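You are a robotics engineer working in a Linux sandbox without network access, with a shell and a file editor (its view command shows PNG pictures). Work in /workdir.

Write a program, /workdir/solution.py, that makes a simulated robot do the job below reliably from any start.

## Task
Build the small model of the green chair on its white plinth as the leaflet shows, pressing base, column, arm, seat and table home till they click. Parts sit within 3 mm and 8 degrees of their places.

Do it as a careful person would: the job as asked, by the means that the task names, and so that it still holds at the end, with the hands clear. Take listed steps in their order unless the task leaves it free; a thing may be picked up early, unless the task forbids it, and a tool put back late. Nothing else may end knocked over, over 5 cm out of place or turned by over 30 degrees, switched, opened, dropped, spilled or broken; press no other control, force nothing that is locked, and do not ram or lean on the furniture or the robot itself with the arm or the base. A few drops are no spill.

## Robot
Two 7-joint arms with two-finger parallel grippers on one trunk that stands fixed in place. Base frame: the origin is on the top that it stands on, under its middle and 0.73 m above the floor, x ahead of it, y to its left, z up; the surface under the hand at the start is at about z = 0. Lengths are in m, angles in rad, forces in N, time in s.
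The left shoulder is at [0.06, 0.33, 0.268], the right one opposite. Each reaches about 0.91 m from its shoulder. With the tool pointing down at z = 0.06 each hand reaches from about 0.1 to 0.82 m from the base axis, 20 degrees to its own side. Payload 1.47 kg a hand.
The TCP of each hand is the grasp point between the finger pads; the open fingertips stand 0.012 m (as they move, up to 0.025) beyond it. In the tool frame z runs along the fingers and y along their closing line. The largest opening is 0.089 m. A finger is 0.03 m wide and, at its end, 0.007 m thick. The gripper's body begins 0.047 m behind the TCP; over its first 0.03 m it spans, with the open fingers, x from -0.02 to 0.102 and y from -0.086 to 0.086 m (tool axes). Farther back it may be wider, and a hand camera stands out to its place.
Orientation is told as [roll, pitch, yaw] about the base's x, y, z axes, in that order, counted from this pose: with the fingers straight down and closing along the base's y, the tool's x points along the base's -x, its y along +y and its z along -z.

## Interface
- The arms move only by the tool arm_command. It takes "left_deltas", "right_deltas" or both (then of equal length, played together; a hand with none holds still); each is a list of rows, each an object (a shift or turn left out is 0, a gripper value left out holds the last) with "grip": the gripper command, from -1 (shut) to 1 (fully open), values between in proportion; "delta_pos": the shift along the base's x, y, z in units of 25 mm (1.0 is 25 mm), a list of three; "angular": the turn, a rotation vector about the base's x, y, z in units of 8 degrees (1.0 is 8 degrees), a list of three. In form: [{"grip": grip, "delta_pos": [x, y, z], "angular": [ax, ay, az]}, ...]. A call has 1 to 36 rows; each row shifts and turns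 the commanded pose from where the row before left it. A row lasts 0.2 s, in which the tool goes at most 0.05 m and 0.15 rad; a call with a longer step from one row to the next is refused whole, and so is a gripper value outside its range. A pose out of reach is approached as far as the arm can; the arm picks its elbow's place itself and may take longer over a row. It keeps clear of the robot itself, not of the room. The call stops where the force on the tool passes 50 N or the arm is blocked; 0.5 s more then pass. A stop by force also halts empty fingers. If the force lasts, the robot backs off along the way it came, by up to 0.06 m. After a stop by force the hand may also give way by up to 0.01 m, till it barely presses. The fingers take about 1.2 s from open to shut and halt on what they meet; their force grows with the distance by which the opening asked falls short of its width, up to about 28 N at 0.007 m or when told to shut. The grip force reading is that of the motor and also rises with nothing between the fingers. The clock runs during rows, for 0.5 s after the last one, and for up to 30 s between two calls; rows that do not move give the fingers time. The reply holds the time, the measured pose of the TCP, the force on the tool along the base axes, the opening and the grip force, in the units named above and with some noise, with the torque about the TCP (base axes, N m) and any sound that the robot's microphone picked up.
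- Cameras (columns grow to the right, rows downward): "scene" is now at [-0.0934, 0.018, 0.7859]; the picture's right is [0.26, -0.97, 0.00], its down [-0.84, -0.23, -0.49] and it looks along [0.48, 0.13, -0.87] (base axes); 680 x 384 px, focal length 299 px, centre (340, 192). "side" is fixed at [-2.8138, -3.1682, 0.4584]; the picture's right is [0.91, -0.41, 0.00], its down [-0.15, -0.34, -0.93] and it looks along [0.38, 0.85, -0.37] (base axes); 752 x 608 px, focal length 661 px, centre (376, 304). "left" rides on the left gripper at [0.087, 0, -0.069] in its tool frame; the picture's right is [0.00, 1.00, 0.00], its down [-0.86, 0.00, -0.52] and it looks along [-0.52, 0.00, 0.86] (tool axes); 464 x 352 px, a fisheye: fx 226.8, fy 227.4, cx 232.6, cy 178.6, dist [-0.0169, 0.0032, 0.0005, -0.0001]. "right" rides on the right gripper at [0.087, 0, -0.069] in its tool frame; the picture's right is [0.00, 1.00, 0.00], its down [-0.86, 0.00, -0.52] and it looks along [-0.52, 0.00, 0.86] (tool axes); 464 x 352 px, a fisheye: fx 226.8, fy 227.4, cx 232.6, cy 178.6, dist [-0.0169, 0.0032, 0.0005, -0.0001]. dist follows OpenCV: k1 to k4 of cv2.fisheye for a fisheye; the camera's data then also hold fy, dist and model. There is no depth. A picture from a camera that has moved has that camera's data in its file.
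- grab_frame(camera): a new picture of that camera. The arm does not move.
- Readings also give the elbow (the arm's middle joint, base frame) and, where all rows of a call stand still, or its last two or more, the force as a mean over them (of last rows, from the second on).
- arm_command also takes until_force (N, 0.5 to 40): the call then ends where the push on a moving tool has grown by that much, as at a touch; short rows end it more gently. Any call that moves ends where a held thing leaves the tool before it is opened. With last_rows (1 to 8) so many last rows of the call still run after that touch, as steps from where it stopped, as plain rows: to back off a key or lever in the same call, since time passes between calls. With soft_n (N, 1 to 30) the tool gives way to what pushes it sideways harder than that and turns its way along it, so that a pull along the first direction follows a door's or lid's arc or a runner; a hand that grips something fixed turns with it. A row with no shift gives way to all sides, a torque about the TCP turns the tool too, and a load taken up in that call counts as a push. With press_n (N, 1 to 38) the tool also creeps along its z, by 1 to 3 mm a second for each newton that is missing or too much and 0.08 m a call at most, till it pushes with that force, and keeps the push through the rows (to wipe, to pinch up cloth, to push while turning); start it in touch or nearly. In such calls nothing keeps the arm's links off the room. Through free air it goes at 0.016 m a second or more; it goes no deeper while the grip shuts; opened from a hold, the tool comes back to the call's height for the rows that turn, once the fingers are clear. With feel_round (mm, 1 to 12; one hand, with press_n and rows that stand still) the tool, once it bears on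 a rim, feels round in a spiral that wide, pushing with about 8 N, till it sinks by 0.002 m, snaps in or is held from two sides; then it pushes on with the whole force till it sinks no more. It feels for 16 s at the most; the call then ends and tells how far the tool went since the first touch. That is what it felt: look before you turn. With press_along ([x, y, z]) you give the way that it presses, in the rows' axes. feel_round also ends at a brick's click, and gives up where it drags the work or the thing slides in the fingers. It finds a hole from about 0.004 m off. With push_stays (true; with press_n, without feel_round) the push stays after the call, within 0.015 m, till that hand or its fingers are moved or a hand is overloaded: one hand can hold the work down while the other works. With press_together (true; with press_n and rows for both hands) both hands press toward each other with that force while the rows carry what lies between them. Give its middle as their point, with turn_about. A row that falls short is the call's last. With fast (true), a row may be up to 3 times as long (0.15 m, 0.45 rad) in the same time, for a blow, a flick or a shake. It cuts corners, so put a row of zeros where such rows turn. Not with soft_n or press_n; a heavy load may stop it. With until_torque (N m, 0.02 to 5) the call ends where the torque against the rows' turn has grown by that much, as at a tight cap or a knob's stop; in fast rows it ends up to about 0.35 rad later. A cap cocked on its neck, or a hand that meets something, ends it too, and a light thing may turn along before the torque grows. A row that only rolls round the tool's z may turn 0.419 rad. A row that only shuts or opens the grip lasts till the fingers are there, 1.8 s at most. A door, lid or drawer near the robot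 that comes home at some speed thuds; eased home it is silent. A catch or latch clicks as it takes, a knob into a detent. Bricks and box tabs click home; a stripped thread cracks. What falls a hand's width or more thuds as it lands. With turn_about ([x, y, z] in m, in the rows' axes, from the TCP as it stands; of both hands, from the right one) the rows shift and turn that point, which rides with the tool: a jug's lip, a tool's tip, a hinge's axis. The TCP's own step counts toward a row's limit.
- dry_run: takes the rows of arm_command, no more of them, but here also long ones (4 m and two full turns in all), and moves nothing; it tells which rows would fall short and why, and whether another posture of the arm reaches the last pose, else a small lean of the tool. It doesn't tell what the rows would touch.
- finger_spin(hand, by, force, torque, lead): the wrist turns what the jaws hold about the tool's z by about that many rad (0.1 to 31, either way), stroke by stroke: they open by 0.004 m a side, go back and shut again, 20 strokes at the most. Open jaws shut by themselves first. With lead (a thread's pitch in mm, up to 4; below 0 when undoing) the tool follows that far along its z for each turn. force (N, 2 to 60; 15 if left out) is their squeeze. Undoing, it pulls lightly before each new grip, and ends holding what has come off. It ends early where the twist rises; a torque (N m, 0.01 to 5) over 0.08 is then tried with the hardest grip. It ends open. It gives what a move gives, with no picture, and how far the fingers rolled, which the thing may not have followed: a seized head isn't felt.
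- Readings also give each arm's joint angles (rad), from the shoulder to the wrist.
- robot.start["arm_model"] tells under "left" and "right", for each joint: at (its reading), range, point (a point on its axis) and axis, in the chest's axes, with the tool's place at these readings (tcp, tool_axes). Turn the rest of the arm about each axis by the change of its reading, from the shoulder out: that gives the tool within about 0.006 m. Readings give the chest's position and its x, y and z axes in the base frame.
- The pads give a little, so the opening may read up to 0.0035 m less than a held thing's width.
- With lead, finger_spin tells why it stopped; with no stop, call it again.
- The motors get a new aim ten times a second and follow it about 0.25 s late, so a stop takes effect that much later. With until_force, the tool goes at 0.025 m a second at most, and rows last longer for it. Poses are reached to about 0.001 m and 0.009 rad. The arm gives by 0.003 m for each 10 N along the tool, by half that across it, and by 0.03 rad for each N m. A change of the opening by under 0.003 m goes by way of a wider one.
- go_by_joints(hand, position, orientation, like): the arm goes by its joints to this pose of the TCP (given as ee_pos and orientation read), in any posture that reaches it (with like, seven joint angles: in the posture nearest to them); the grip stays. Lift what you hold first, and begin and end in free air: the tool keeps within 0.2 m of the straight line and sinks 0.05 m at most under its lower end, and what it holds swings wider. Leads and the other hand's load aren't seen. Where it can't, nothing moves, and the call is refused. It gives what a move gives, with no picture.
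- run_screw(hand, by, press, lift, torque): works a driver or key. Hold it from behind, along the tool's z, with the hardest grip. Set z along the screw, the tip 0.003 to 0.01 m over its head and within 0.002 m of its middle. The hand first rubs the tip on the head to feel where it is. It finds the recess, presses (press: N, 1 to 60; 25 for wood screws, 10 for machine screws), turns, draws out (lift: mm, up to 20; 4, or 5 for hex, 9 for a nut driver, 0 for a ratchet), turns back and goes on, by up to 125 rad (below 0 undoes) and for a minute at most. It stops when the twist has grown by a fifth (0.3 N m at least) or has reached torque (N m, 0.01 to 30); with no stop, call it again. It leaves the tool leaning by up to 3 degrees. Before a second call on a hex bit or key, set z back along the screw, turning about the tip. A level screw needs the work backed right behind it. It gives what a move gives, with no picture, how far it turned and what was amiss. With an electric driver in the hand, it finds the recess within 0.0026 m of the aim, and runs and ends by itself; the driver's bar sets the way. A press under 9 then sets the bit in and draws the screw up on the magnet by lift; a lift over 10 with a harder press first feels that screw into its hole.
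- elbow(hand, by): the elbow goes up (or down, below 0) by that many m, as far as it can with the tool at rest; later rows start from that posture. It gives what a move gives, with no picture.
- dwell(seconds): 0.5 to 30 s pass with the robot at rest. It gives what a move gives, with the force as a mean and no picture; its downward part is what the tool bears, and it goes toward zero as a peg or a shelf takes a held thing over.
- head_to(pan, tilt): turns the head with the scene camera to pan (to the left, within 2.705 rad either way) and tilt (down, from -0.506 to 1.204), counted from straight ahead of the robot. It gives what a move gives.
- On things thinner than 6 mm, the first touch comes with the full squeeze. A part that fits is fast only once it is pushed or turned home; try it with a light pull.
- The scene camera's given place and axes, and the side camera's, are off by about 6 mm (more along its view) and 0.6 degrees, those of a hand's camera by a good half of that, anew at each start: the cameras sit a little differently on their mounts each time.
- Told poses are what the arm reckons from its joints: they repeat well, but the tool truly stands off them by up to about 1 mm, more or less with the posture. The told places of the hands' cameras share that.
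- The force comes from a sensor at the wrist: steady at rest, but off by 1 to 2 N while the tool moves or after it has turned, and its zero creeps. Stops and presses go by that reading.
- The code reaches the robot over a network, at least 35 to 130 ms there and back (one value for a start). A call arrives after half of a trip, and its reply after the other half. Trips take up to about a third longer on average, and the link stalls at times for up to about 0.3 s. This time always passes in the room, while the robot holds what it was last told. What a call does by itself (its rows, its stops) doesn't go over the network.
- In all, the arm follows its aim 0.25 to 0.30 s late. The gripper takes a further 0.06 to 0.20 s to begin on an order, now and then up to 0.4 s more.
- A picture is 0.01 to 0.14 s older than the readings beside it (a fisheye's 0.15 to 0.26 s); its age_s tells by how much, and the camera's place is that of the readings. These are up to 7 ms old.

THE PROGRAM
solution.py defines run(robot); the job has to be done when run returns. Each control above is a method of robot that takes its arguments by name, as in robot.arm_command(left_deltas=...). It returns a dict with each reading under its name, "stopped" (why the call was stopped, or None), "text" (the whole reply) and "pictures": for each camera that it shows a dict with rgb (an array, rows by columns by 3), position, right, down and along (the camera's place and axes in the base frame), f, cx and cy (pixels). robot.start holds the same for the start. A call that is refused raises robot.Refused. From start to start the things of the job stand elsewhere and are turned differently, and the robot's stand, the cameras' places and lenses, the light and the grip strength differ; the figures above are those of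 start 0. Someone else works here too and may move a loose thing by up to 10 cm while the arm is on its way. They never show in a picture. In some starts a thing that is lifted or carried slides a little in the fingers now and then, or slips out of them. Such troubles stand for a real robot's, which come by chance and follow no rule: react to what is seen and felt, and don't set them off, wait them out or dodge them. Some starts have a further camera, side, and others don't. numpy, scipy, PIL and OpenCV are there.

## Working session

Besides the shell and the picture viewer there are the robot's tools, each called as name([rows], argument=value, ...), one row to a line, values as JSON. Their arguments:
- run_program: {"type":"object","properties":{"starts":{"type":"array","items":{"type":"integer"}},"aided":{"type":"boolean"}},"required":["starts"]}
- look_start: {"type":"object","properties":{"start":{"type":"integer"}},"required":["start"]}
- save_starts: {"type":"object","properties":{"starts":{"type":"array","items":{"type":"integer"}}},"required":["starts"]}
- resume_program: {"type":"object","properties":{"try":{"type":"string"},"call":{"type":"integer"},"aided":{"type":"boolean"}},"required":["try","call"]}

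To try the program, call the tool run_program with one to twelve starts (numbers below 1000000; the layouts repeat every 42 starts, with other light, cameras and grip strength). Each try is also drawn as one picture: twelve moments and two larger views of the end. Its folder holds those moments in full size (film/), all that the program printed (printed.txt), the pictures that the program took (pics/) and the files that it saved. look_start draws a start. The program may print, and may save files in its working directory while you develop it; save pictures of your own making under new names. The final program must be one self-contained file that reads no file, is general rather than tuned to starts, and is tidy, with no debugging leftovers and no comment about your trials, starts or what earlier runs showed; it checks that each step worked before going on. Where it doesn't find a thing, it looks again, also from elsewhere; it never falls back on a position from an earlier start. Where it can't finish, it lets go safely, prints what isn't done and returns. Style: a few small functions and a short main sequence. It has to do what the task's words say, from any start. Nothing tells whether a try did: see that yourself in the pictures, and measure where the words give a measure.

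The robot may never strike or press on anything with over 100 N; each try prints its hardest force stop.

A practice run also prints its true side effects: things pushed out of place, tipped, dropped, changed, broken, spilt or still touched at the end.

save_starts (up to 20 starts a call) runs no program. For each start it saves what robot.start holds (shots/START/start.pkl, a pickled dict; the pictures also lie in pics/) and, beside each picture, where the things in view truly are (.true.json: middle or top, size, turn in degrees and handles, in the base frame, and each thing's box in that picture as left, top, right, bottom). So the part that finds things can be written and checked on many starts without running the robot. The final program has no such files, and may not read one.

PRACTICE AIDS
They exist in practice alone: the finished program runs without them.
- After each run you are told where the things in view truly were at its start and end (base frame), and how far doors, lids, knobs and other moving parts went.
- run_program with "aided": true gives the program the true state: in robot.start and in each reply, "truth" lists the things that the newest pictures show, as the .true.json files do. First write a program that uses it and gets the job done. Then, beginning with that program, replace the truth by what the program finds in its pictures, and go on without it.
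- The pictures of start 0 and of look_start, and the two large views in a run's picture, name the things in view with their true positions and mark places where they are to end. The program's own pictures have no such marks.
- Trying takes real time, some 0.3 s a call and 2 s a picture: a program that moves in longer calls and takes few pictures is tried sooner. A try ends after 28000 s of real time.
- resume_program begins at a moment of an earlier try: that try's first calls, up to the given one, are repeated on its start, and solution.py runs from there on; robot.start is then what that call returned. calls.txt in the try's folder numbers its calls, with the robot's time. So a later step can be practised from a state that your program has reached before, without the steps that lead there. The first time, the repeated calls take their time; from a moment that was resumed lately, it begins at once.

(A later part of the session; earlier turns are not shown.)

```bash
cd /workdir && wc -l src/* && cat src/j_job.py
```

```text
   109 src/a_geom.py
   127 src/b_shape.py
   206 src/c_view.py
   220 src/d_arm.py
   234 src/e_parts.py
   266 src/f_find.py
   148 src/g_robot.py
   156 src/h_plan.py
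   135 src/i_look.py
   254 src/j_job.py
  1855 total


# ---------------------------------------------------------------- taking and placing

def approach(rig, hand, pose, start):
    """Go the last stretch to a pose, slowly at its end; tells whether the hand met something."""
    near = pose + (start - pose) * min(1, 0.012 / norm((start - pose)[:3, 3]))
    return rig.slide(hand, near, 0.005, until_force=5) or rig.slide(hand, pose, 0.0015, until_force=4)


def release(rig, hand, station):
    rig.loads.pop(hand, None)
    rig.grip(hand, max(station.opening, rig.opening(hand) + SPARE / 2), rest=8)
    rig.slide(hand, behind(rig.aim[hand]), until_force=10)


def take(rig, part, move):
    hand, grasp, tool = move.hand, move.grasp, move.take.tool
    rig.park(*HANDS)
    rig.grip(hand, move.take.opening)
    if not rig.travel(hand, [behind(tool)], move.take.joints):
        raise Failed(f"there is no way to the {part.name}")
    views, others = [rig.picture(hand)], rig.others(part)
    still_there = agreement(part, fit(part, part.pose, views, others, (4, 2), (MM, 1e-6)), views, others)
    log("pregrasp", still_there, vs_truth(rig, part))
    if still_there < 0.3 and in_sight(part, views[0].eye, others) > 0.6:
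        raise Failed(f"the {part.name} has moved")
    if approach(rig, hand, tool, behind(tool)) and distance(rig.pose(hand), tool) > 3 * MM:
        log("met at", inv(tool) @ rig.pose(hand))
        rig.slide(hand, behind(tool))
        raise Failed(f"something is in the way to the {part.name}")
    if grasp.propped:
        rig.nudge(hand, -Z * 0.005, 0.5 * MM, until_force=1.5)
    width = rig.grip(hand, 0)
    log("width", width, grasp.width)
    if not max(grasp.width - 10 * MM, 1.5 * MM) < width < grasp.width + 1.5 * MM:
        if part.name == "column":  # caught by its corners: roll it a little
            rig.grip(hand, move.take.opening)
            rig.slide(hand, rig.aim[hand] @ shift(Y * 0.007), 0.002, until_force=2)
        release(rig, hand, move.take)
        raise Failed(f"the fingers did not close on the {part.name} as they should")
    rig.loads[hand], part.pose = (part, grasp.pose @ inv(tool) @ rig.aim[hand]), tool @ inv(grasp.pose)
    if rig.nudge(hand, Z * (LIFT - part.points()[:, 2].min(initial=0)), until_force=12):
        release(rig, hand, move.take)
        raise Failed(f"the {part.name} does not come free")


def measure_grasp(rig, hand, further):
    """See how the part lies in the fingers, with the hand's own camera and in some further views from the other."""
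    views = look(rig, rig.loads[hand][0], further, taken=[rig.picture(hand)])
    part, grasp = rig.loads[hand]
    tool, others = rig.aim[hand], rig.others(part)
    doubt, best = (0.003, 0.5 * MM, 0.0015, 0.02, 0.1, 0.01), -1
    for shake in [0] + [2] * 19:
        pose = fit(part, tool @ inv(grasp), views, others, (12, 8, 5, 3, 2, 2), doubt, tool[:3, :3], shake)
        if (sure := agreement(part, pose, views, others)) > best + 0.1:
            part.pose, best = pose, sure
        if best > SURE:
            break
    log("in hand", agreement(part, tool @ inv(grasp), views, others), agreement(part, part.pose, views, others), grasp @ inv(tool) @ part.pose)
    log("   vs truth", vs_truth(rig, part))
    rig.loads[hand] = part, inv(part.pose) @ tool
    return rig.loads[hand][1]


def press(rig, hand, force, **feel):
    rig.call("arm_command", **{hand + "_deltas": [{}] * 8}, press_n=force, press_along=[0, 0, -1], **feel)
    rig.aim[hand] = rig.pose(hand)


def press_home(rig, hand, part, tool, drop):
    """Feel for a part's hole while it stands high, set it straight and press, harder each time; tells whether it is home."""
    def height():
        return (rig.pose(hand) - tool)[2, 3] - max(drop, 0)

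    for force in (3, 5, 8) if part.clicks else (4,):
        if height() > 2.5 * MM and not rig.clicks:
            press(rig, hand, force - 2, feel_round=4)
            log("felt", force - 2, (rig.pose(hand) - tool)[:3, 3] / MM, rotvec(rig.pose(hand) @ inv(tool)) / DEG, rig.force(hand), rig.reading["stopped"])
        if part.clicks and rig.clicks < 1:
            rig.slide(hand, shift((part.pose - part.target)[:3, 3]) @ tool)
            log("straight", (rig.pose(hand) - tool)[:3, 3] / MM, rotvec(rig.pose(hand) @ inv(tool)) / DEG, rig.force(hand))
            press(rig, hand, force)
            log("pressed", force, (rig.pose(hand) - tool)[:3, 3] / MM, rotvec(rig.pose(hand) @ inv(tool)) / DEG, rig.force(hand), rig.reading["stopped"])
    return rig.clicks > 0 if part.clicks else height() < 3.7 * MM


def leave(rig, part, move, final):
    hand, station, depth = move.hand, move.leave, part.depth * final
    if not rig.travel(hand, [above(station.tool)], station.joints):
        raise Failed(f"there is no way to carry the {part.name}")
    for _ in range(3):
        tool, rig.clicks = station.part @ measure_grasp(rig, hand, 2 * final), 0
        if not rig.slide(hand, above(tool, max(depth, station.drop) + 0.004), 0.005, until_force=5):
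            rig.slide(hand, above(tool, -1.5 * MM), MM, until_force=3)
        log("lowered", (rig.pose(hand) - tool)[:3, 3] / MM, rig.force(hand))
        if not final or press_home(rig, hand, part, tool, station.drop):
            return release(rig, hand, station)
        rig.nudge(hand, Z * (above(tool) - rig.aim[hand])[2, 3])
    raise Failed(f"the {part.name} does not go into its place")


def put_back(rig, move):
    """Lower what the hand still holds where it came from, or else straight down, and let it go."""
    if move.hand in rig.loads:
        rig.park(OTHER[move.hand])
        rig.travel(move.hand, [above(move.take.tool)], move.take.joints)
        rig.nudge(move.hand, -Z * rig.loads[move.hand][0].points()[:, 2].min(), 0.003, until_force=3)
        release(rig, move.hand, move.take)


def sits(part):
    """Whether a part is within 3 mm and 8 degrees of its place."""
    angle = norm(rotvec(inv(part.pose) @ turns(part.target, part.looks if part.looks < ROUND else 180))).min()
    log("sits?", part.name, (part.pose - part.target)[:3, 3] / MM, angle / DEG)
    return norm((part.pose - part.target)[:3, 3]) < 3 * MM and angle < 8 * DEG


def check(rig, part, views):
    """Whether views show a part in its place."""
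    if part.name == "castor":
        return stem_stands(part.target, views)
    others, features = rig.others(part), [part] + [SCREEN] * (part.name == "tablet")
    fits = {feature: fit(feature, part.pose, views, others, doubt=(0.004, 0.02)) for feature in features}
    part.sure, part.pose = max(((agreement(*row, views, others), row[1]) for row in fits.items()), key=lambda row: row[0])
    log("check", part.sure, vs_truth(rig, part))
    return sits(part) and part.sure > 0.3


def inspect(rig, part):
    """Look whether a part is in its place, and look again if it seems not to be."""
    return any(len(views := look(rig, part, count, heights=STEEP if part.name == "castor" else LOW)) and check(rig, part, views)
               for count in ((1, 2) if part.name == "castor" else (2, 4)))


# ---------------------------------------------------------------- the job

def carry(rig, part, aside=False):
    """Find a part and bring it into the model, or a step nearer to that, or out of the way; tells whether it is in."""
    rig.park(*HANDS)
    locate(rig, part)
    hardness = effort(rig, part, part.pose)
    move, final = plan(rig, part, aside) if hardness < np.inf else (None, False)
    if move is None:
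        return make_room(rig, part, min(hardness - 2, 9))
    log("move", part.name, final, move.cost, move.hand, "take", move.take.cost, lean(move.take.tool), "leave", move.leave.cost, lean(move.leave.tool), move.leave.drop, move.grasp.pose, move.leave.part)
    try:
        take(rig, part, move)
        leave(rig, part, move, final)
        part.pose = move.leave.part
    except Failed:
        part.misses.append(move.take.tool)
        raise
    finally:
        put_back(rig, move)
        if aside:
            locate(rig, part)
    if final and not inspect(rig, part):
        if not part.clicks:
            raise Failed(f"the {part.name} does not stay in its place")
        print(f"The {part.name} has clicked, but it is not seen in its place.")
    return final


def make_room(rig, part, easy):
    """Make a part easy to take: set aside the neighbour that is in the way, or else slide the part."""
    near = [other for other in rig.others(part) if other in loose_parts(rig) and gap_from_above(part.points(), other) < 0.1]
    for other in sorted(near, key=lambda other: gap_from_above(part.points(), other)):
        if effort(rig, part, part.pose, other) < easy and effort(rig, other, other.pose) < np.inf:
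            return carry(rig, other, aside=True)
    for hand, tool, joints, motion in itertools.islice(drags(rig, part, easy), 5):
        rig.park(*HANDS)
        rig.grip(hand, 0)
        if rig.travel(hand, [above(tool)], joints):
            rig.slide(hand, above(tool, -0.004), 0.002, until_force=2)
            rig.slide(hand, motion @ rig.aim[hand], 0.002, press_n=3, press_along=[0, 0, -1])
            rig.nudge(hand, Z * LIFT)
            part.pose = motion @ part.pose
            log("dragged", hand, tool, motion @ tool)
            rig.park(hand)
            return locate(rig, part)
    raise Failed(f"no hand can grasp the {part.name}")


def gap_from_above(points, other):
    return cKDTree(points[:, :2]).query(other.points()[:, :2])[0].min()


def hidden_by(rig, table, part):
    """Whether the table, once built in, would keep a part that goes on it from being brought straight there."""
    later = copy.copy(rig)
    later.things = rig.others(table) + [Thing("table", table.shape, None, table.target)]
    part.target = next(table.target @ shift(np.multiply(place, MM)) for name, _, place in STEPS if name == part.name)
    near = gap_from_above(later.things[-1].points(), part) < 0.09 and rig.model.distance(part.points()).min() < 0
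    return near and not plan(later, part, stopovers=False)[1]


def in_the_way(rig, part):
    """The loose parts that lie on the plinth, and those that the table is going to hide from the hands."""
    top = apply(rig.things[0].pose, lattice((-0.102, -0.1, 0), (0.094, 0.1, 0), CELL).reshape(-1, 3))
    for other in loose_parts(rig):
        if other.pose is not None and (other is not part or part.name == "castor") and other.failures < 3:
            if gap_from_above(top, other) < CELL or part.name == "table" and hidden_by(rig, part, other):
                yield other


def build_in(rig, step):
    name, parent, place = step
    target = rig.things[0].pose.copy()
    target[:3, 3] = apply(named(rig, parent).pose, np.multiply([place], MM))
    for _ in range(20):
        part = max((part for part in loose_parts(rig) if part.name == name), key=lambda part: part.sure - 0.2 * part.failures)
        part.target = target
        blocker = next(in_the_way(rig, part), None)
        try:
            if carry(rig, blocker or part, aside=bool(blocker)):
                rig.built[step] = part
                return
        except (Failed, ValueError, rig.robot.Refused) as reason:
            log("FAILED", reason, "" if isinstance(reason, Failed) else __import__("traceback").format_exc())
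            (blocker or part).failures += 1
            if part.failures > PATIENCE or rig.bumps > 3:
                raise
            print(f"Trying again, as {reason}.")
    raise Failed(f"the {name} does not sit in its place")


def build(rig, steps):
    for step in steps:
        if step not in rig.built:
            build_in(rig, step)


def review(rig, names):
    """Look whether parts that merely stand in the model have stayed in their places."""
    rig.park(*HANDS)
    rig.built = {step: part for step, part in rig.built.items() if part.name not in names or inspect(rig, part)}


def run(robot):
    rig = Rig(robot)
    try:
        survey(rig)
        build(rig, STEPS[:6])
        review(rig, ["sign", "castor"])
        build(rig, STEPS)
        review(rig, ["sign", "tablet", "bottle"])
        build(rig, STEPS)
        print("The model is built.")
    except Exception as reason:
        log("STOPPED", "" if isinstance(reason, Failed) else __import__("traceback").format_exc())
        print(f"Stopped, as {reason}. Not built in:", ", ".join(step[0] for step in STEPS if step not in rig.built))
    with contextlib.suppress(Failed):
        rig.park(*HANDS)
```

```bash
cd /workdir && cat src/h_plan.py
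```

```text
# ---------------------------------------------------------------- choosing hand and grasp

# The part's pose, the tool's pose, the arm's posture, how far the fingers open, and by how much the part is left to drop there.
Station = collections.namedtuple("Station", "cost part tool joints opening drop")
Move = collections.namedtuple("Move", "cost hand grasp take leave")


class Site:
    """The ways in which the hands can take a part at one place, in any of some equal poses, or, given `drops`, leave it."""

    def __init__(self, rooms, part, poses, drops=None, costs=0):
        self.rooms, self.part, self.poses, self.drops = rooms, part, poses, drops or (0,)
        self.holds = np.array([grasp.pose if drops else grasp.first for grasp in part.grasps])
        self.station, tools = functools.cache(self.best_station), poses @ self.holds[:, None]
        self.costs, corners = costs + 2 * (1 + tools[..., 2, 2]), gripper(0).corners
        corners = np.insert(corners[ConvexHull(corners).vertices], 3, 1, axis=1)
        bases = np.concatenate([room.arm.body[:4] for room in rooms.values()])
        ranges = gripper(0.02).tree.query(apply(inv(tools), bases[:, :3]), distance_upper_bound=0.1)[0] - bases[:, 3]
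        self.costs += 8 * ramp(ranges.min(-1), SELF_GAP, 0.016)
        for miss in part.misses:
            unlike = norm(np.cross(tools[..., :3, 1:3], miss[:3, 1:3], axis=-2).swapaxes(-1, -2)) @ (3, 1)
            self.costs += 1.5 * np.exp(-unlike - norm((tools - miss)[..., :3, 3]) / 0.02)
        for plane in [(0, 0, 1, self.drops[-1]), *rooms["left"].walls]:
            self.costs[(plane @ tools @ corners.T).min(-1) < 0] = np.inf

    def best_station(self, hand, index):
        room, grasp, options = self.rooms[hand], self.part.grasps[index], []
        for cost, pose in zip(self.costs[index], self.poses):
            for drop, tight in itertools.product(self.drops * bool(np.isfinite(cost)), (0, SPARE / 2)):
                tool, opening = above(pose, drop) @ self.holds[index], grasp.width + SPARE - tight
                if all(room.hand_gap(tool, width) > 0.5 * MM and room.tip_gap(tool, width) > 0 for width in (opening, grasp.width)):
                    gaps = room.thing_gaps(above(tool, 0.003), opening)
                    crowding = 0.1 * norm(ramp(gaps, ROOM, 0) ** 2) + ramp(gaps.min(initial=1), 0.004, 0)
                    options.append(Station(cost + 150 * (drop + tight) + crowding, pose, tool, None, opening, drop))
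                    break
        stations = (station._replace(cost=station.cost + room.strain(joints, room.arm_gap(joints)), joints=joints)
                    for station in sorted(options, key=cheapness) for joints in working_posture(room, station.tool, station.opening))
        return min(itertools.islice(stations, 5), key=cheapness, default=None)


def cheapness(option):
    return option.cost


def working_posture(room, tool, opening):
    """A posture for a tool's pose from which it can be both drawn back and lifted, if there is one."""
    ends = behind(tool), above(tool)
    for joints in itertools.islice(room.postures(tool, opening, None), 2):
        if all(room.hand_gap((tool + end) / 2, opening) > 0 and list(room.like(end, opening, joints)) for end in ends):
            return [joints]
    return []


def moves(part, source, goal, firm):
    """Ways to bring a part from one site to another in a single grasp, roughly the best first."""
    costs = np.array([grasp.cost if grasp.firm or not firm else np.inf for grasp in part.grasps])
    least = costs + np.min(source.costs, 1) + np.min(goal.costs, 1)
    for index, hand in itertools.product(np.argsort(least)[:np.isfinite(least).sum()], HANDS):
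        if part.allows(index) and (take := source.station(hand, index)) and (leave := goal.station(hand, index)):
            yield Move(costs[index] + take.cost + leave.cost, hand, part.grasps[index], take, leave)


def best_move(part, source, goal, firm, count=8):
    return min(itertools.islice(moves(part, source, goal, firm), count), key=cheapness, default=None)


def rooms_without(rig, part, *things):
    """Each hand's surroundings for handling a part. The walls are at least as far out as that part is seen."""
    rooms = {hand: rig.surroundings(hand, (part, *things), other_parked=True) for hand in HANDS}
    overlaps = -(part.points() @ rig.walls[:, :3].T + rig.walls[:, 3]).min(0)
    for room in rooms.values():
        room.walls = rig.walls + np.outer(overlaps.clip(0, 6 * MM), (0, 0, 0, 1))
    return rooms


def effort(rig, part, pose, *without):
    """How hard it would be to take a part in some pose, if certain things were not there."""
    site = Site(rooms_without(rig, part, *without), part, turns(pose, part.looks))
    move = best_move(part, site, site, False, 2)
    return move.cost if move else np.inf


def bench_maps(rig, rooms, part):
    """Cells of the bench, how much room there is for a part at each, and the lowest and highest ground near it."""
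    low, high = bench_box(rig, 0)
    cells = lattice((*low[:2] - 0.15, 0), (*high[:2] + 0.15, 0), CELL)[:, :, 0]
    holders = [thing for thing in rig.others() if thing.tone == "oak"]
    others = cKDTree(thinned(np.concatenate([thing.points() * (X + Y) for thing in rig.others(part, *holders)]), CELL))
    space = [others.query(cells)[0].clip(0, 0.07), 2 * rig.model.distance(cells + 0.1 * Z), 0.7 * rooms["left"].wall_gap(cells) - 0.014,
             (cells - low - (0.08, -0.01, -1)).min(-1), *[room.sphere_gap(cells) - 0.04 - part.shape.radius for room in rooms.values()]]
    ground = sum(BOARD * MM * (thing.distance(cells + Z * z) < 0) for thing in holders for z in (0.006, 0.018))
    return cells, np.min(space, 0), ndimage.minimum_filter(ground, 5), ndimage.maximum_filter(ground, 5)


def free_sites(rig, rooms, part):
    """Sites on level ground where a part could be set down, near and roomy ones first."""
    rests, found = [part.resting(down) for down in (*part.rests, *part.rests, -part.pose[2, :3])], []
    cells, space, lowest, highest = bench_maps(rig, rooms, part)
    for _ in range(120):
        pose = turn(Z * RANDOM.uniform(-np.pi, np.pi)) @ RANDOM.choice(rests)
        points, spots = apply(pose, thinned(part.shape.points, 8 * MM)), RANDOM.choice(np.argwhere(space > 0.008), 1500).T
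        under, level = tuple(spots[..., None] + (points[:, :2].T[:, None] / CELL).round().astype(int)), highest[tuple(spots)][:, None]
        even = (highest[under] <= level + np.maximum(points[:, 2] - 0.008, 0)) & ((lowest[under] == level) | (points[:, 2] > 0.012))
        places, margins = cells[tuple(spots)] + Z * level, (space[under] * even * (level <= BOARD * MM)).min(1)
        best = np.argmax((margins > 0.008) * (1 + margins - 0.15 * norm(places - places[0])))
        if margins[best] > 0.008:
            found.append((0.04 / margins[best] + 2 * norm(places[best] - part.middle()), shift(places[best]) @ pose))
    for cost, pose in sorted(found, key=lambda row: row[0]):
        yield Site(rooms, part, turns(pose, part.looks), (0, 2 * MM, 4 * MM), cost)


def passable(rooms, part, move):
    room, load = rooms[move.hand], apply(inv(move.grasp.pose), thinned(part.shape.points, 8 * MM))
    ends = [next(room.like(above(end.tool), end.opening, end.joints)) for end in (move.take, move.leave)]
    return room.route(*ends, move.grasp.width, load) is not None


def plan(rig, part, aside=False, stopovers=True):
    """The next move for a part and whether it ends in the model; else it leads to a site that allows a better grasp."""
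    rooms, astray = rooms_without(rig, part), np.arange(part.looks) % (part.looks // part.folds) > 0
    source, options = Site(rooms, part, turns(part.pose, part.looks), costs=1.5 * astray), []
    goal = Site(rooms, part, turns(part.target, part.folds), (0,) if part.clicks else tuple(np.arange(-2 * MM, part.depth / 2, 2 * MM)))
    direct = [] if aside else [move for move in [best_move(part, source, goal, True)] if move and passable(rooms, part, move)]
    for site in free_sites(rig, rooms, part) if stopovers and not (direct and direct[0].cost < 4) else []:
        if move := best_move(part, source, site, False, 2):
            there = Site(rooms, part, site.poses)
            onward = best_move(part, there if aside else goal, there, True, 2)
            options.append(move._replace(cost=move.cost + (onward.cost + 3 if onward else 40) - 2 * site.poses[0, 2, 2]))
        if sum((5 / max(option.cost, 5)) ** 1.5 + 0.1 * len(direct) for option in options) >= 4:
            break
    move = next((move for move in sorted(options + direct, key=cheapness)[:6] if passable(rooms, part, move)), None)
    return move, any(move is other for other in direct)


def drags(rig, part, easy):
    """Ways to slide a part with the shut fingertips till it is easy to take: hand, tool's pose, posture and motion."""
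    def motion(share):
        return shift(spot + share * length * heading) @ turn(Z * share * angle) @ shift(-spot)

    points, rooms = part.points(), rooms_without(rig, part)
    feet = points[points[:, 2] < points[:, 2].min() + 0.015]
    spot = points[np.argmax(points[:, 2] - 2 * norm((points - feet.mean(0))[:, :2]))]
    touches = sorted(pinches(spot / MM, -Z, Y, 0, (0, 15, 30, 45), [0], [0, -15], fan(180, 30)),
                     key=lambda touch: touch.pose[2, 2] + 0.01 * touch.cost)
    gaps = {other: -0.005 * (other.distance(points).min() < 0.005) for other in rig.others(part)}
    for length, angle, heading in itertools.product((0.03, 0.05, 0.08, 0.12), (0, 1, -1)[:1 + 2 * (part.looks == 1)],
                                                    turns(np.eye(4), 12)[:, :3, 0]):
        swept = apply(np.array([motion(share) for share in (0.25, 0.5, 0.75, 1)]), points)
        if (rooms["left"].wall_gap(swept).min() > -0.005 and all(other.distance(swept).min() > gap for other, gap in gaps.items())
                and effort(rig, part, motion(0.8) @ part.pose) < easy):
            for touch, (hand, room) in itertools.product(touches, rooms.items()):
                yield from ((hand, touch.pose, joints, motion(1)) for joints in working_posture(room, touch.pose, 0)
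                            for halfway in room.like(motion(0.5) @ touch.pose, 0, joints)
                            if list(room.like(motion(1) @ touch.pose, 0, halfway)))
```

```bash
cd /workdir && cat src/g_robot.py src/i_look.py
```

```text
# ---------------------------------------------------------------- the robot

class Rig:
    """The robot, with its newest readings and with what it knows of the room."""

    def __init__(self, robot):
        self.robot, self.reading, self.clicks = robot, robot.start, 0
        chest = np.array(robot.start["chest position"])
        self.arms = {hand: Arm(robot.start["arm_model"][hand], chest) for hand in HANDS}
        self.cameras = {hand: Camera(robot.start["pictures"][hand]) for hand in HANDS}
        self.aim = {hand: self.pose(hand) for hand in HANDS}
        self.things, self.built, self.loads, self.parked = [], {}, {}, {}
        self.walls, self.model, self.moved, self.bumps = None, None, "right", 0

    def call(self, control, **arguments):
        self.reading = getattr(self.robot, control)(**arguments)
        heard = str(self.reading.get("heard"))
        self.clicks += heard.count("snap") - heard.count("pop")
        for hand, (part, grasp) in list(self.loads.items()):
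            part.pose = self.pose(hand) @ inv(grasp)
            if self.opening(hand) < 1.5 * MM:
                del self.loads[hand]
                part.pose, part.sure = shift(-Z * part.points()[:, 2].min()) @ part.pose, 0
                raise Failed(f"the {part.name} slipped out of the fingers")
        return self.reading["stopped"]

    def pose(self, hand):
        pose = shift(self.reading[hand + "_ee_pos"])
        pose[:3, :3] = Rotation.from_euler("xyz", self.reading[hand + "_orientation"]).as_matrix() * [-1, 1, -1]
        return pose

    def joints(self, hand):
        return np.array(self.reading[hand + "_joint angles"])

    def opening(self, hand):
        return self.reading[hand + "_grip_width"]

    def force(self, hand):
        return np.array(self.reading[hand + "_contact_force"])

    def others(self, *without):
        return [thing for thing in self.things if thing not in without and thing.pose is not None]

    def surroundings(self, hand, without=(), other_parked=False):
        """What is in a hand's way."""
        other, arm = OTHER[hand], self.arms[OTHER[hand]]
        joints = self.parked[other] if other_parked and other in self.parked else self.joints(other)
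        things = self.others(*without, *self.loads.get(hand, [])[:1])
        things.append(Thing("hand", gripper(self.opening(other)), None, arm.pose(joints)))
        return Surroundings(self.arms[hand], self.walls, things, np.r_[MAST, arm.spheres(joints)])

    def load_points(self, hand):
        if hand not in self.loads:
            return np.zeros((0, 3))
        thing, grasp = self.loads[hand]
        return apply(inv(grasp), thinned(thing.shape.points, 8 * MM))

    def travel(self, hand, poses, like=None):
        """Go through free air to the first of some poses to which there is a way; tells whether there was one."""
        room, opening = self.surroundings(hand), self.opening(hand)
        goals = (goal for pose in poses for goal in itertools.islice(
            room.postures(pose, opening, self.joints(hand), True) if like is None else room.like(pose, opening, like), 1))
        for goal in itertools.islice(goals, 5):
            for _ in range(3):
                route = room.route(self.joints(hand), goal, opening, self.load_points(hand))
                if route is None:
                    log("no route", hand, self.joints(hand), goal)
                    break
                if all(self.swing(hand, joints) for joints in route):
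                    return True
                room.spheres = room.spheres + [0, 0, 0, 0.01]
        return False

    def swing(self, hand, goal):
        """One straight stretch in joint space, halved if it is long or bows out. Where that is refused, rows go part of it."""
        start, self.moved = self.joints(hand), hand
        places = self.arms[hand].pose(np.linspace(start, goal, 9))[:, :3, 3]
        bow = norm(places - np.linspace(places[0], places[-1], 9)).max()
        if bow > 0.12 or places[:, 2].min() < places[[0, -1], 2].min() - 0.03 or hand in self.loads and norm(goal - start) > 1.2:
            return self.swing(hand, (start + goal) / 2) and self.swing(hand, goal)
        for share in np.linspace(0, 1, int(norm(goal - start) / 0.4) + 2)[1:]:
            if self.take_posture(hand, goal):
                break
            if self.slide(hand, self.arms[hand].pose(start + (goal - start) * share)):
                return False
        if self.reading["stopped"] and "left the tool" not in self.reading["stopped"]:
            self.bumps += 1
            self.walls[:2, 3] -= 0.015
            self.take_posture(hand, start)
            raise Failed("an arm met something on its way")
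        return abs(np.diff(self.arms[hand].spheres([goal, self.joints(hand)]), axis=0)).max() < 0.03

    def take_posture(self, hand, joints):
        pose = self.arms[hand].pose(joints)
        orientation = Rotation.from_matrix(pose[:3, :3] * [-1, 1, -1]).as_euler("xyz")
        try:
            self.move(hand, pose, "go_by_joints", {"hand": hand, "position": pose[:3, 3].tolist(),
                                                   "orientation": orientation.tolist(), "like": joints.tolist()})
        except self.robot.Refused:
            log("refused", hand, self.joints(hand), joints, str(__import__("sys").exc_info()[1])[-120:])
            return False
        return True

    def move(self, hand, pose, control, arguments):
        try:
            self.call(control, **arguments)
        finally:
            self.aim[hand] = self.pose(hand) if self.reading["stopped"] or distance(self.pose(hand), pose) > 3 * MM else pose

    def slide(self, hand, pose, step=0.015, **limits):
        """Go to a pose in a straight line; tells whether something stopped the hand."""
        way, swing = (pose - self.aim[hand])[:3, 3], rotvec(pose @ inv(self.aim[hand]))
        count = int(np.clip(np.ceil(max(norm(way) / step, norm(swing) / 0.1)), 1, 36))
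        row = {"delta_pos": (way / count / 0.025).tolist(), "angular": (swing / count / (8 * DEG)).tolist()}
        self.move(hand, pose, "arm_command", {hand + "_deltas": [row] * count, **limits})
        return self.aim[hand] is not pose

    def nudge(self, hand, way, step=0.015, **limits):
        return self.slide(hand, shift(way) @ self.aim[hand], step, **limits)

    def grip(self, hand, opening, rest=0):
        self.call("arm_command", **{hand + "_deltas": [{"grip": float(np.clip(opening / WIDE * 2 - 1, -1, 1))}] + [{}] * rest})
        return self.opening(hand)

    def view(self, hand, picture):
        view, other = View(picture, self.cameras[hand]), OTHER[hand]
        own = self.arms[hand].spheres(self.joints(hand))[self.arms[hand].link < 5]
        view.mask_robot([(gripper(self.opening(h)), self.pose(h)) for h in HANDS],
                        np.r_[MAST, own, self.arms[other].spheres(self.joints(other))])
        return view

    def picture(self, hand):
        """A view from a hand at rest, which also tells where exactly the hand has come to stand."""
        self.call("dwell", seconds=0.5)
        view = self.view(hand, self.robot.grab_frame(camera=hand)["pictures"][hand])
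        self.aim[hand] = shift((view.told @ inv(CAMERA) - self.pose(hand))[:3, 3] / 2) @ self.pose(hand)
        return view

    def park(self, *hands):
        """Hold hands open and high in front of their shoulders, with their cameras looking down."""
        for hand in sorted(hands, key=lambda hand: hand != self.moved) * 2:
            pose = pointing_down(self.arms[hand].points[0] + (0.36, -0.03, 0.26), np.pi, 20 * DEG)
            if abs(self.pose(hand) - pose).max() < 0.02 or self.travel(hand, [pose], self.parked.get(hand)):
                self.parked.setdefault(hand, self.joints(hand))
                if self.opening(hand) < 0.08 and hand not in self.loads:
                    self.grip(hand, WIDE)


# ---------------------------------------------------------------- looking

SURE = 0.55
LOW, STEEP = (15, 55), (66, 82)  # degrees over the horizon from which things are looked at


def in_sight(thing, eye, blinds):
    """The share of a thing that other things do not hide from an eye."""
    rays = apply(thing.pose, probes(thing.shape)[:30]) - eye
    return np.all([other.shape.depth(eye, unit(rays), other.pose) > norm(rays) - 0.004 for other in blinds], 0).mean()


def viewpoints(rig, thing, distance, heights, taken, blinds):
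    """Tool poses that show a thing well, from directions unlike those of the views taken so far."""
    middle, azimuth, height = thing.middle(), RANDOM.uniform(0, 2 * np.pi, 70), RANDOM.uniform(*heights, 70) * DEG
    ways = np.column_stack([np.cos(azimuth) * np.cos(height), np.sin(azimuth) * np.cos(height), np.sin(height)])
    eyes, worth = middle + ways * distance * RANDOM.uniform(1, 2, (70, 1)), []
    blinds = [other for other in rig.others(thing) + blinds if other.distance(middle[None]) < distance]
    for eye, way in zip(eyes, ways):
        unlike = min([1] + [norm(np.cross(way, unit(view.eye - middle))) for view in taken])
        worth.append(ramp(in_sight(thing, eye, blinds), 0.25, 1) ** 2 * unlike * (eye[0] > 0.05) / norm(eye - middle))
    return (looking(eyes[k], middle, roll) for k in np.argsort(worth)[::-1] if worth[k] for roll in (0, 0.6, -0.6))


def look(rig, thing, count, distance=0.0, heights=LOW, taken=()):
    """Add views of a thing from several sides, taken by a hand that holds nothing."""
    views, distance = list(taken), max(distance, 0.11 + 1.4 * thing.shape.radius)
    blinds = [Thing("hand", gripper(rig.opening(hand)), None, rig.pose(hand)) for hand in rig.loads]
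    hands = sorted(set(HANDS) - set(rig.loads), key=lambda hand: abs(norm(rig.arms[hand].points[0] - thing.middle()) - 0.55))
    for _ in range(count):
        for hand in hands:
            if rig.travel(hand, viewpoints(rig, thing, distance, heights, views, blinds)):
                views.append(rig.picture(hand))
                break
    return views


def scan(rig, middle):
    """Views of the whole bench, from high above and from all sides."""
    views, phase = [], RANDOM.uniform(180, 220)
    for hand, sides in (("right", (-0.3, -0.1)), ("left", (0.08, 0.26))):
        home = rig.arms[hand].points[0] + (0.3, 0, 0.1)
        for k in range(10):
            target = middle + (-0.11, sides[k % 2], 0)
            eye = target + turn(Z * (phase + 36 * k) * DEG)[:3, 0] * (0.22, 0.12, 0.28)[k % 3] + 0.36 * Z
            if rig.travel(hand, (looking(eye + (home - eye) * pull, target, roll)
                                 for pull in (0, 0.2, 0.4, 0.6) for roll in (0, 0.6, -0.6))):
                views.append(rig.picture(hand))
        rig.park(hand)
    return views


def bench_box(rig, top):
    return np.array([0.04, rig.things[0].pose[1, 3] - 0.45, -CELL]), np.r_[rig.walls[:2, 3], top]


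def survey(rig):
    """Find the walls, the plinth, the fixtures and the parts. Till then the hands stay high and near their start."""
    views = [rig.view(hand, rig.robot.start["pictures"][hand]) for hand in HANDS]
    ceiling, leftmost = [0, 0, 1, -0.18], max(rig.arms["left"].points[0, 1] + 0.15, rig.pose("left")[1, 3] + 0.09)
    rig.walls = np.array([[-1, 0, 0, 0.64], [0, -1, 0, leftmost], ceiling])
    rig.park(*HANDS)
    views += [rig.picture(hand) for hand in HANDS]
    rig.walls[1] = find_walls(views)[1]
    plinth = Thing("plinth", plinth_shape(), "white")
    views += scan(rig, find_fixture(plinth, views, (0.1, -0.5), rig.walls[:2, 3], [])[:3, 3])
    for camera in rig.cameras.values():
        calibrate(camera, views)
    rig.walls = find_walls(views)
    plinth.pose = find_fixture(plinth, views, (0.1, -0.5), rig.walls[:, 3], [])
    rig.things.append(plinth)
    low, high = bench_box(rig, 0)
    for thing in fixtures():
        thing.pose = find_fixture(thing, views, low, high - 0.03 * X, rig.things)
        log(thing.name, thing.pose)
        rig.things.append(thing)
    rig.things += kit()
    find_parts(rig, views)
    rig.things.append(Thing("unseen", Shape([box((200, 750), (-300, -20), (0, 190))], spacing=15), None, shift(Y * low[1])))
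    rig.model = Thing("model", Shape([box((-300, 125), (-125, 140), (0, 240))]), None, plinth.pose)
    log("plinth", plinth.pose, rig.walls[:, 3])
    plinth.pose = fit(plinth, plinth.pose, look(rig, plinth, 4), rig.others(plinth), (3, 2, 2), LEVEL)
    log("plinth", plinth.pose)


def named(rig, name):
    return next(thing for thing in rig.things if thing.name == name)


def loose_parts(rig):
    return [thing for thing in rig.things if isinstance(thing, Part) and thing not in rig.built.values()]


def find_parts(rig, views):
    """Find all loose parts anew, the large ones first. One that is not seen elsewhere is taken to be where it was."""
    parts = sorted(loose_parts(rig), key=lambda part: part.name == "castor" and 2 - part.sure)
    for size, top in ((0.08, 0.154), (0.02, 0.104), (0, 0.068)):
        low, high = bench_box(rig, top)
        if size == 0.02 and not any(thing.name == "clutter" for thing in rig.things):
            rig.things += find_clutter(views, low - 0.12 * Y, high - 0.1, rig.others())
        search = Search(views, low, high, rig.others(*parts), rig.walls)
        while parts and parts[0].shape.radius > size:
            part = parts.pop(0)
            pose, sure = search.find(part)
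            if part.sure < SURE or search.fitted(part, 0, part.pose, LEVEL)[1] < max(sure - 0.3, 0.25):
                part.pose, part.sure = pose if sure > 0.45 or part.pose is None else part.pose, sure
            if part.sure > 0.3:
                search.exclude(part, 0.005)
                search.known.append(part)


def search_round(rig, part, thing, views, reach):
    middle, reach = thing.middle(), thing.shape.radius + reach
    low, high = np.r_[middle[:2] - reach, -CELL], middle + np.multiply(reach, (1, 1, 1.3))
    pose, part.sure = Search(views, low, high, rig.others(part), rig.walls).find(part) if len(views) > 1 else (None, 0)
    part.pose = pose if part.sure > 0.3 else part.pose
    return part.sure


def locate(rig, part):
    """Measure from close by how a part lies. If it is not there, look round about, over the whole bench, and behind things."""
    for enough in (SURE, 0.7 * SURE) * (part.pose is not None and part.failures % 4 < 3):
        views = look(rig, part, int(part.name == "castor"), 0, STEEP, look(rig, part, 3))
        if search_round(rig, part, part, views, 0.02) > enough:
            return
        if enough == SURE and part.sure < 0.7 * SURE:
            search_round(rig, part, part, look(rig, part, 5, 0.3, (35, 70)), 0.15)
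    part.sure = 0
    find_parts(rig, scan(rig, rig.things[0].pose[:3, 3]))
    for thing in rig.others(part):
        if part.sure < 0.45 and thing.name in ("seat", "table", "star base"):
            search_round(rig, part, thing, look(rig, thing, 7, 0, (20, 70)), 0.03)
    raise Failed(f"the {part.name} had to be searched for")
```

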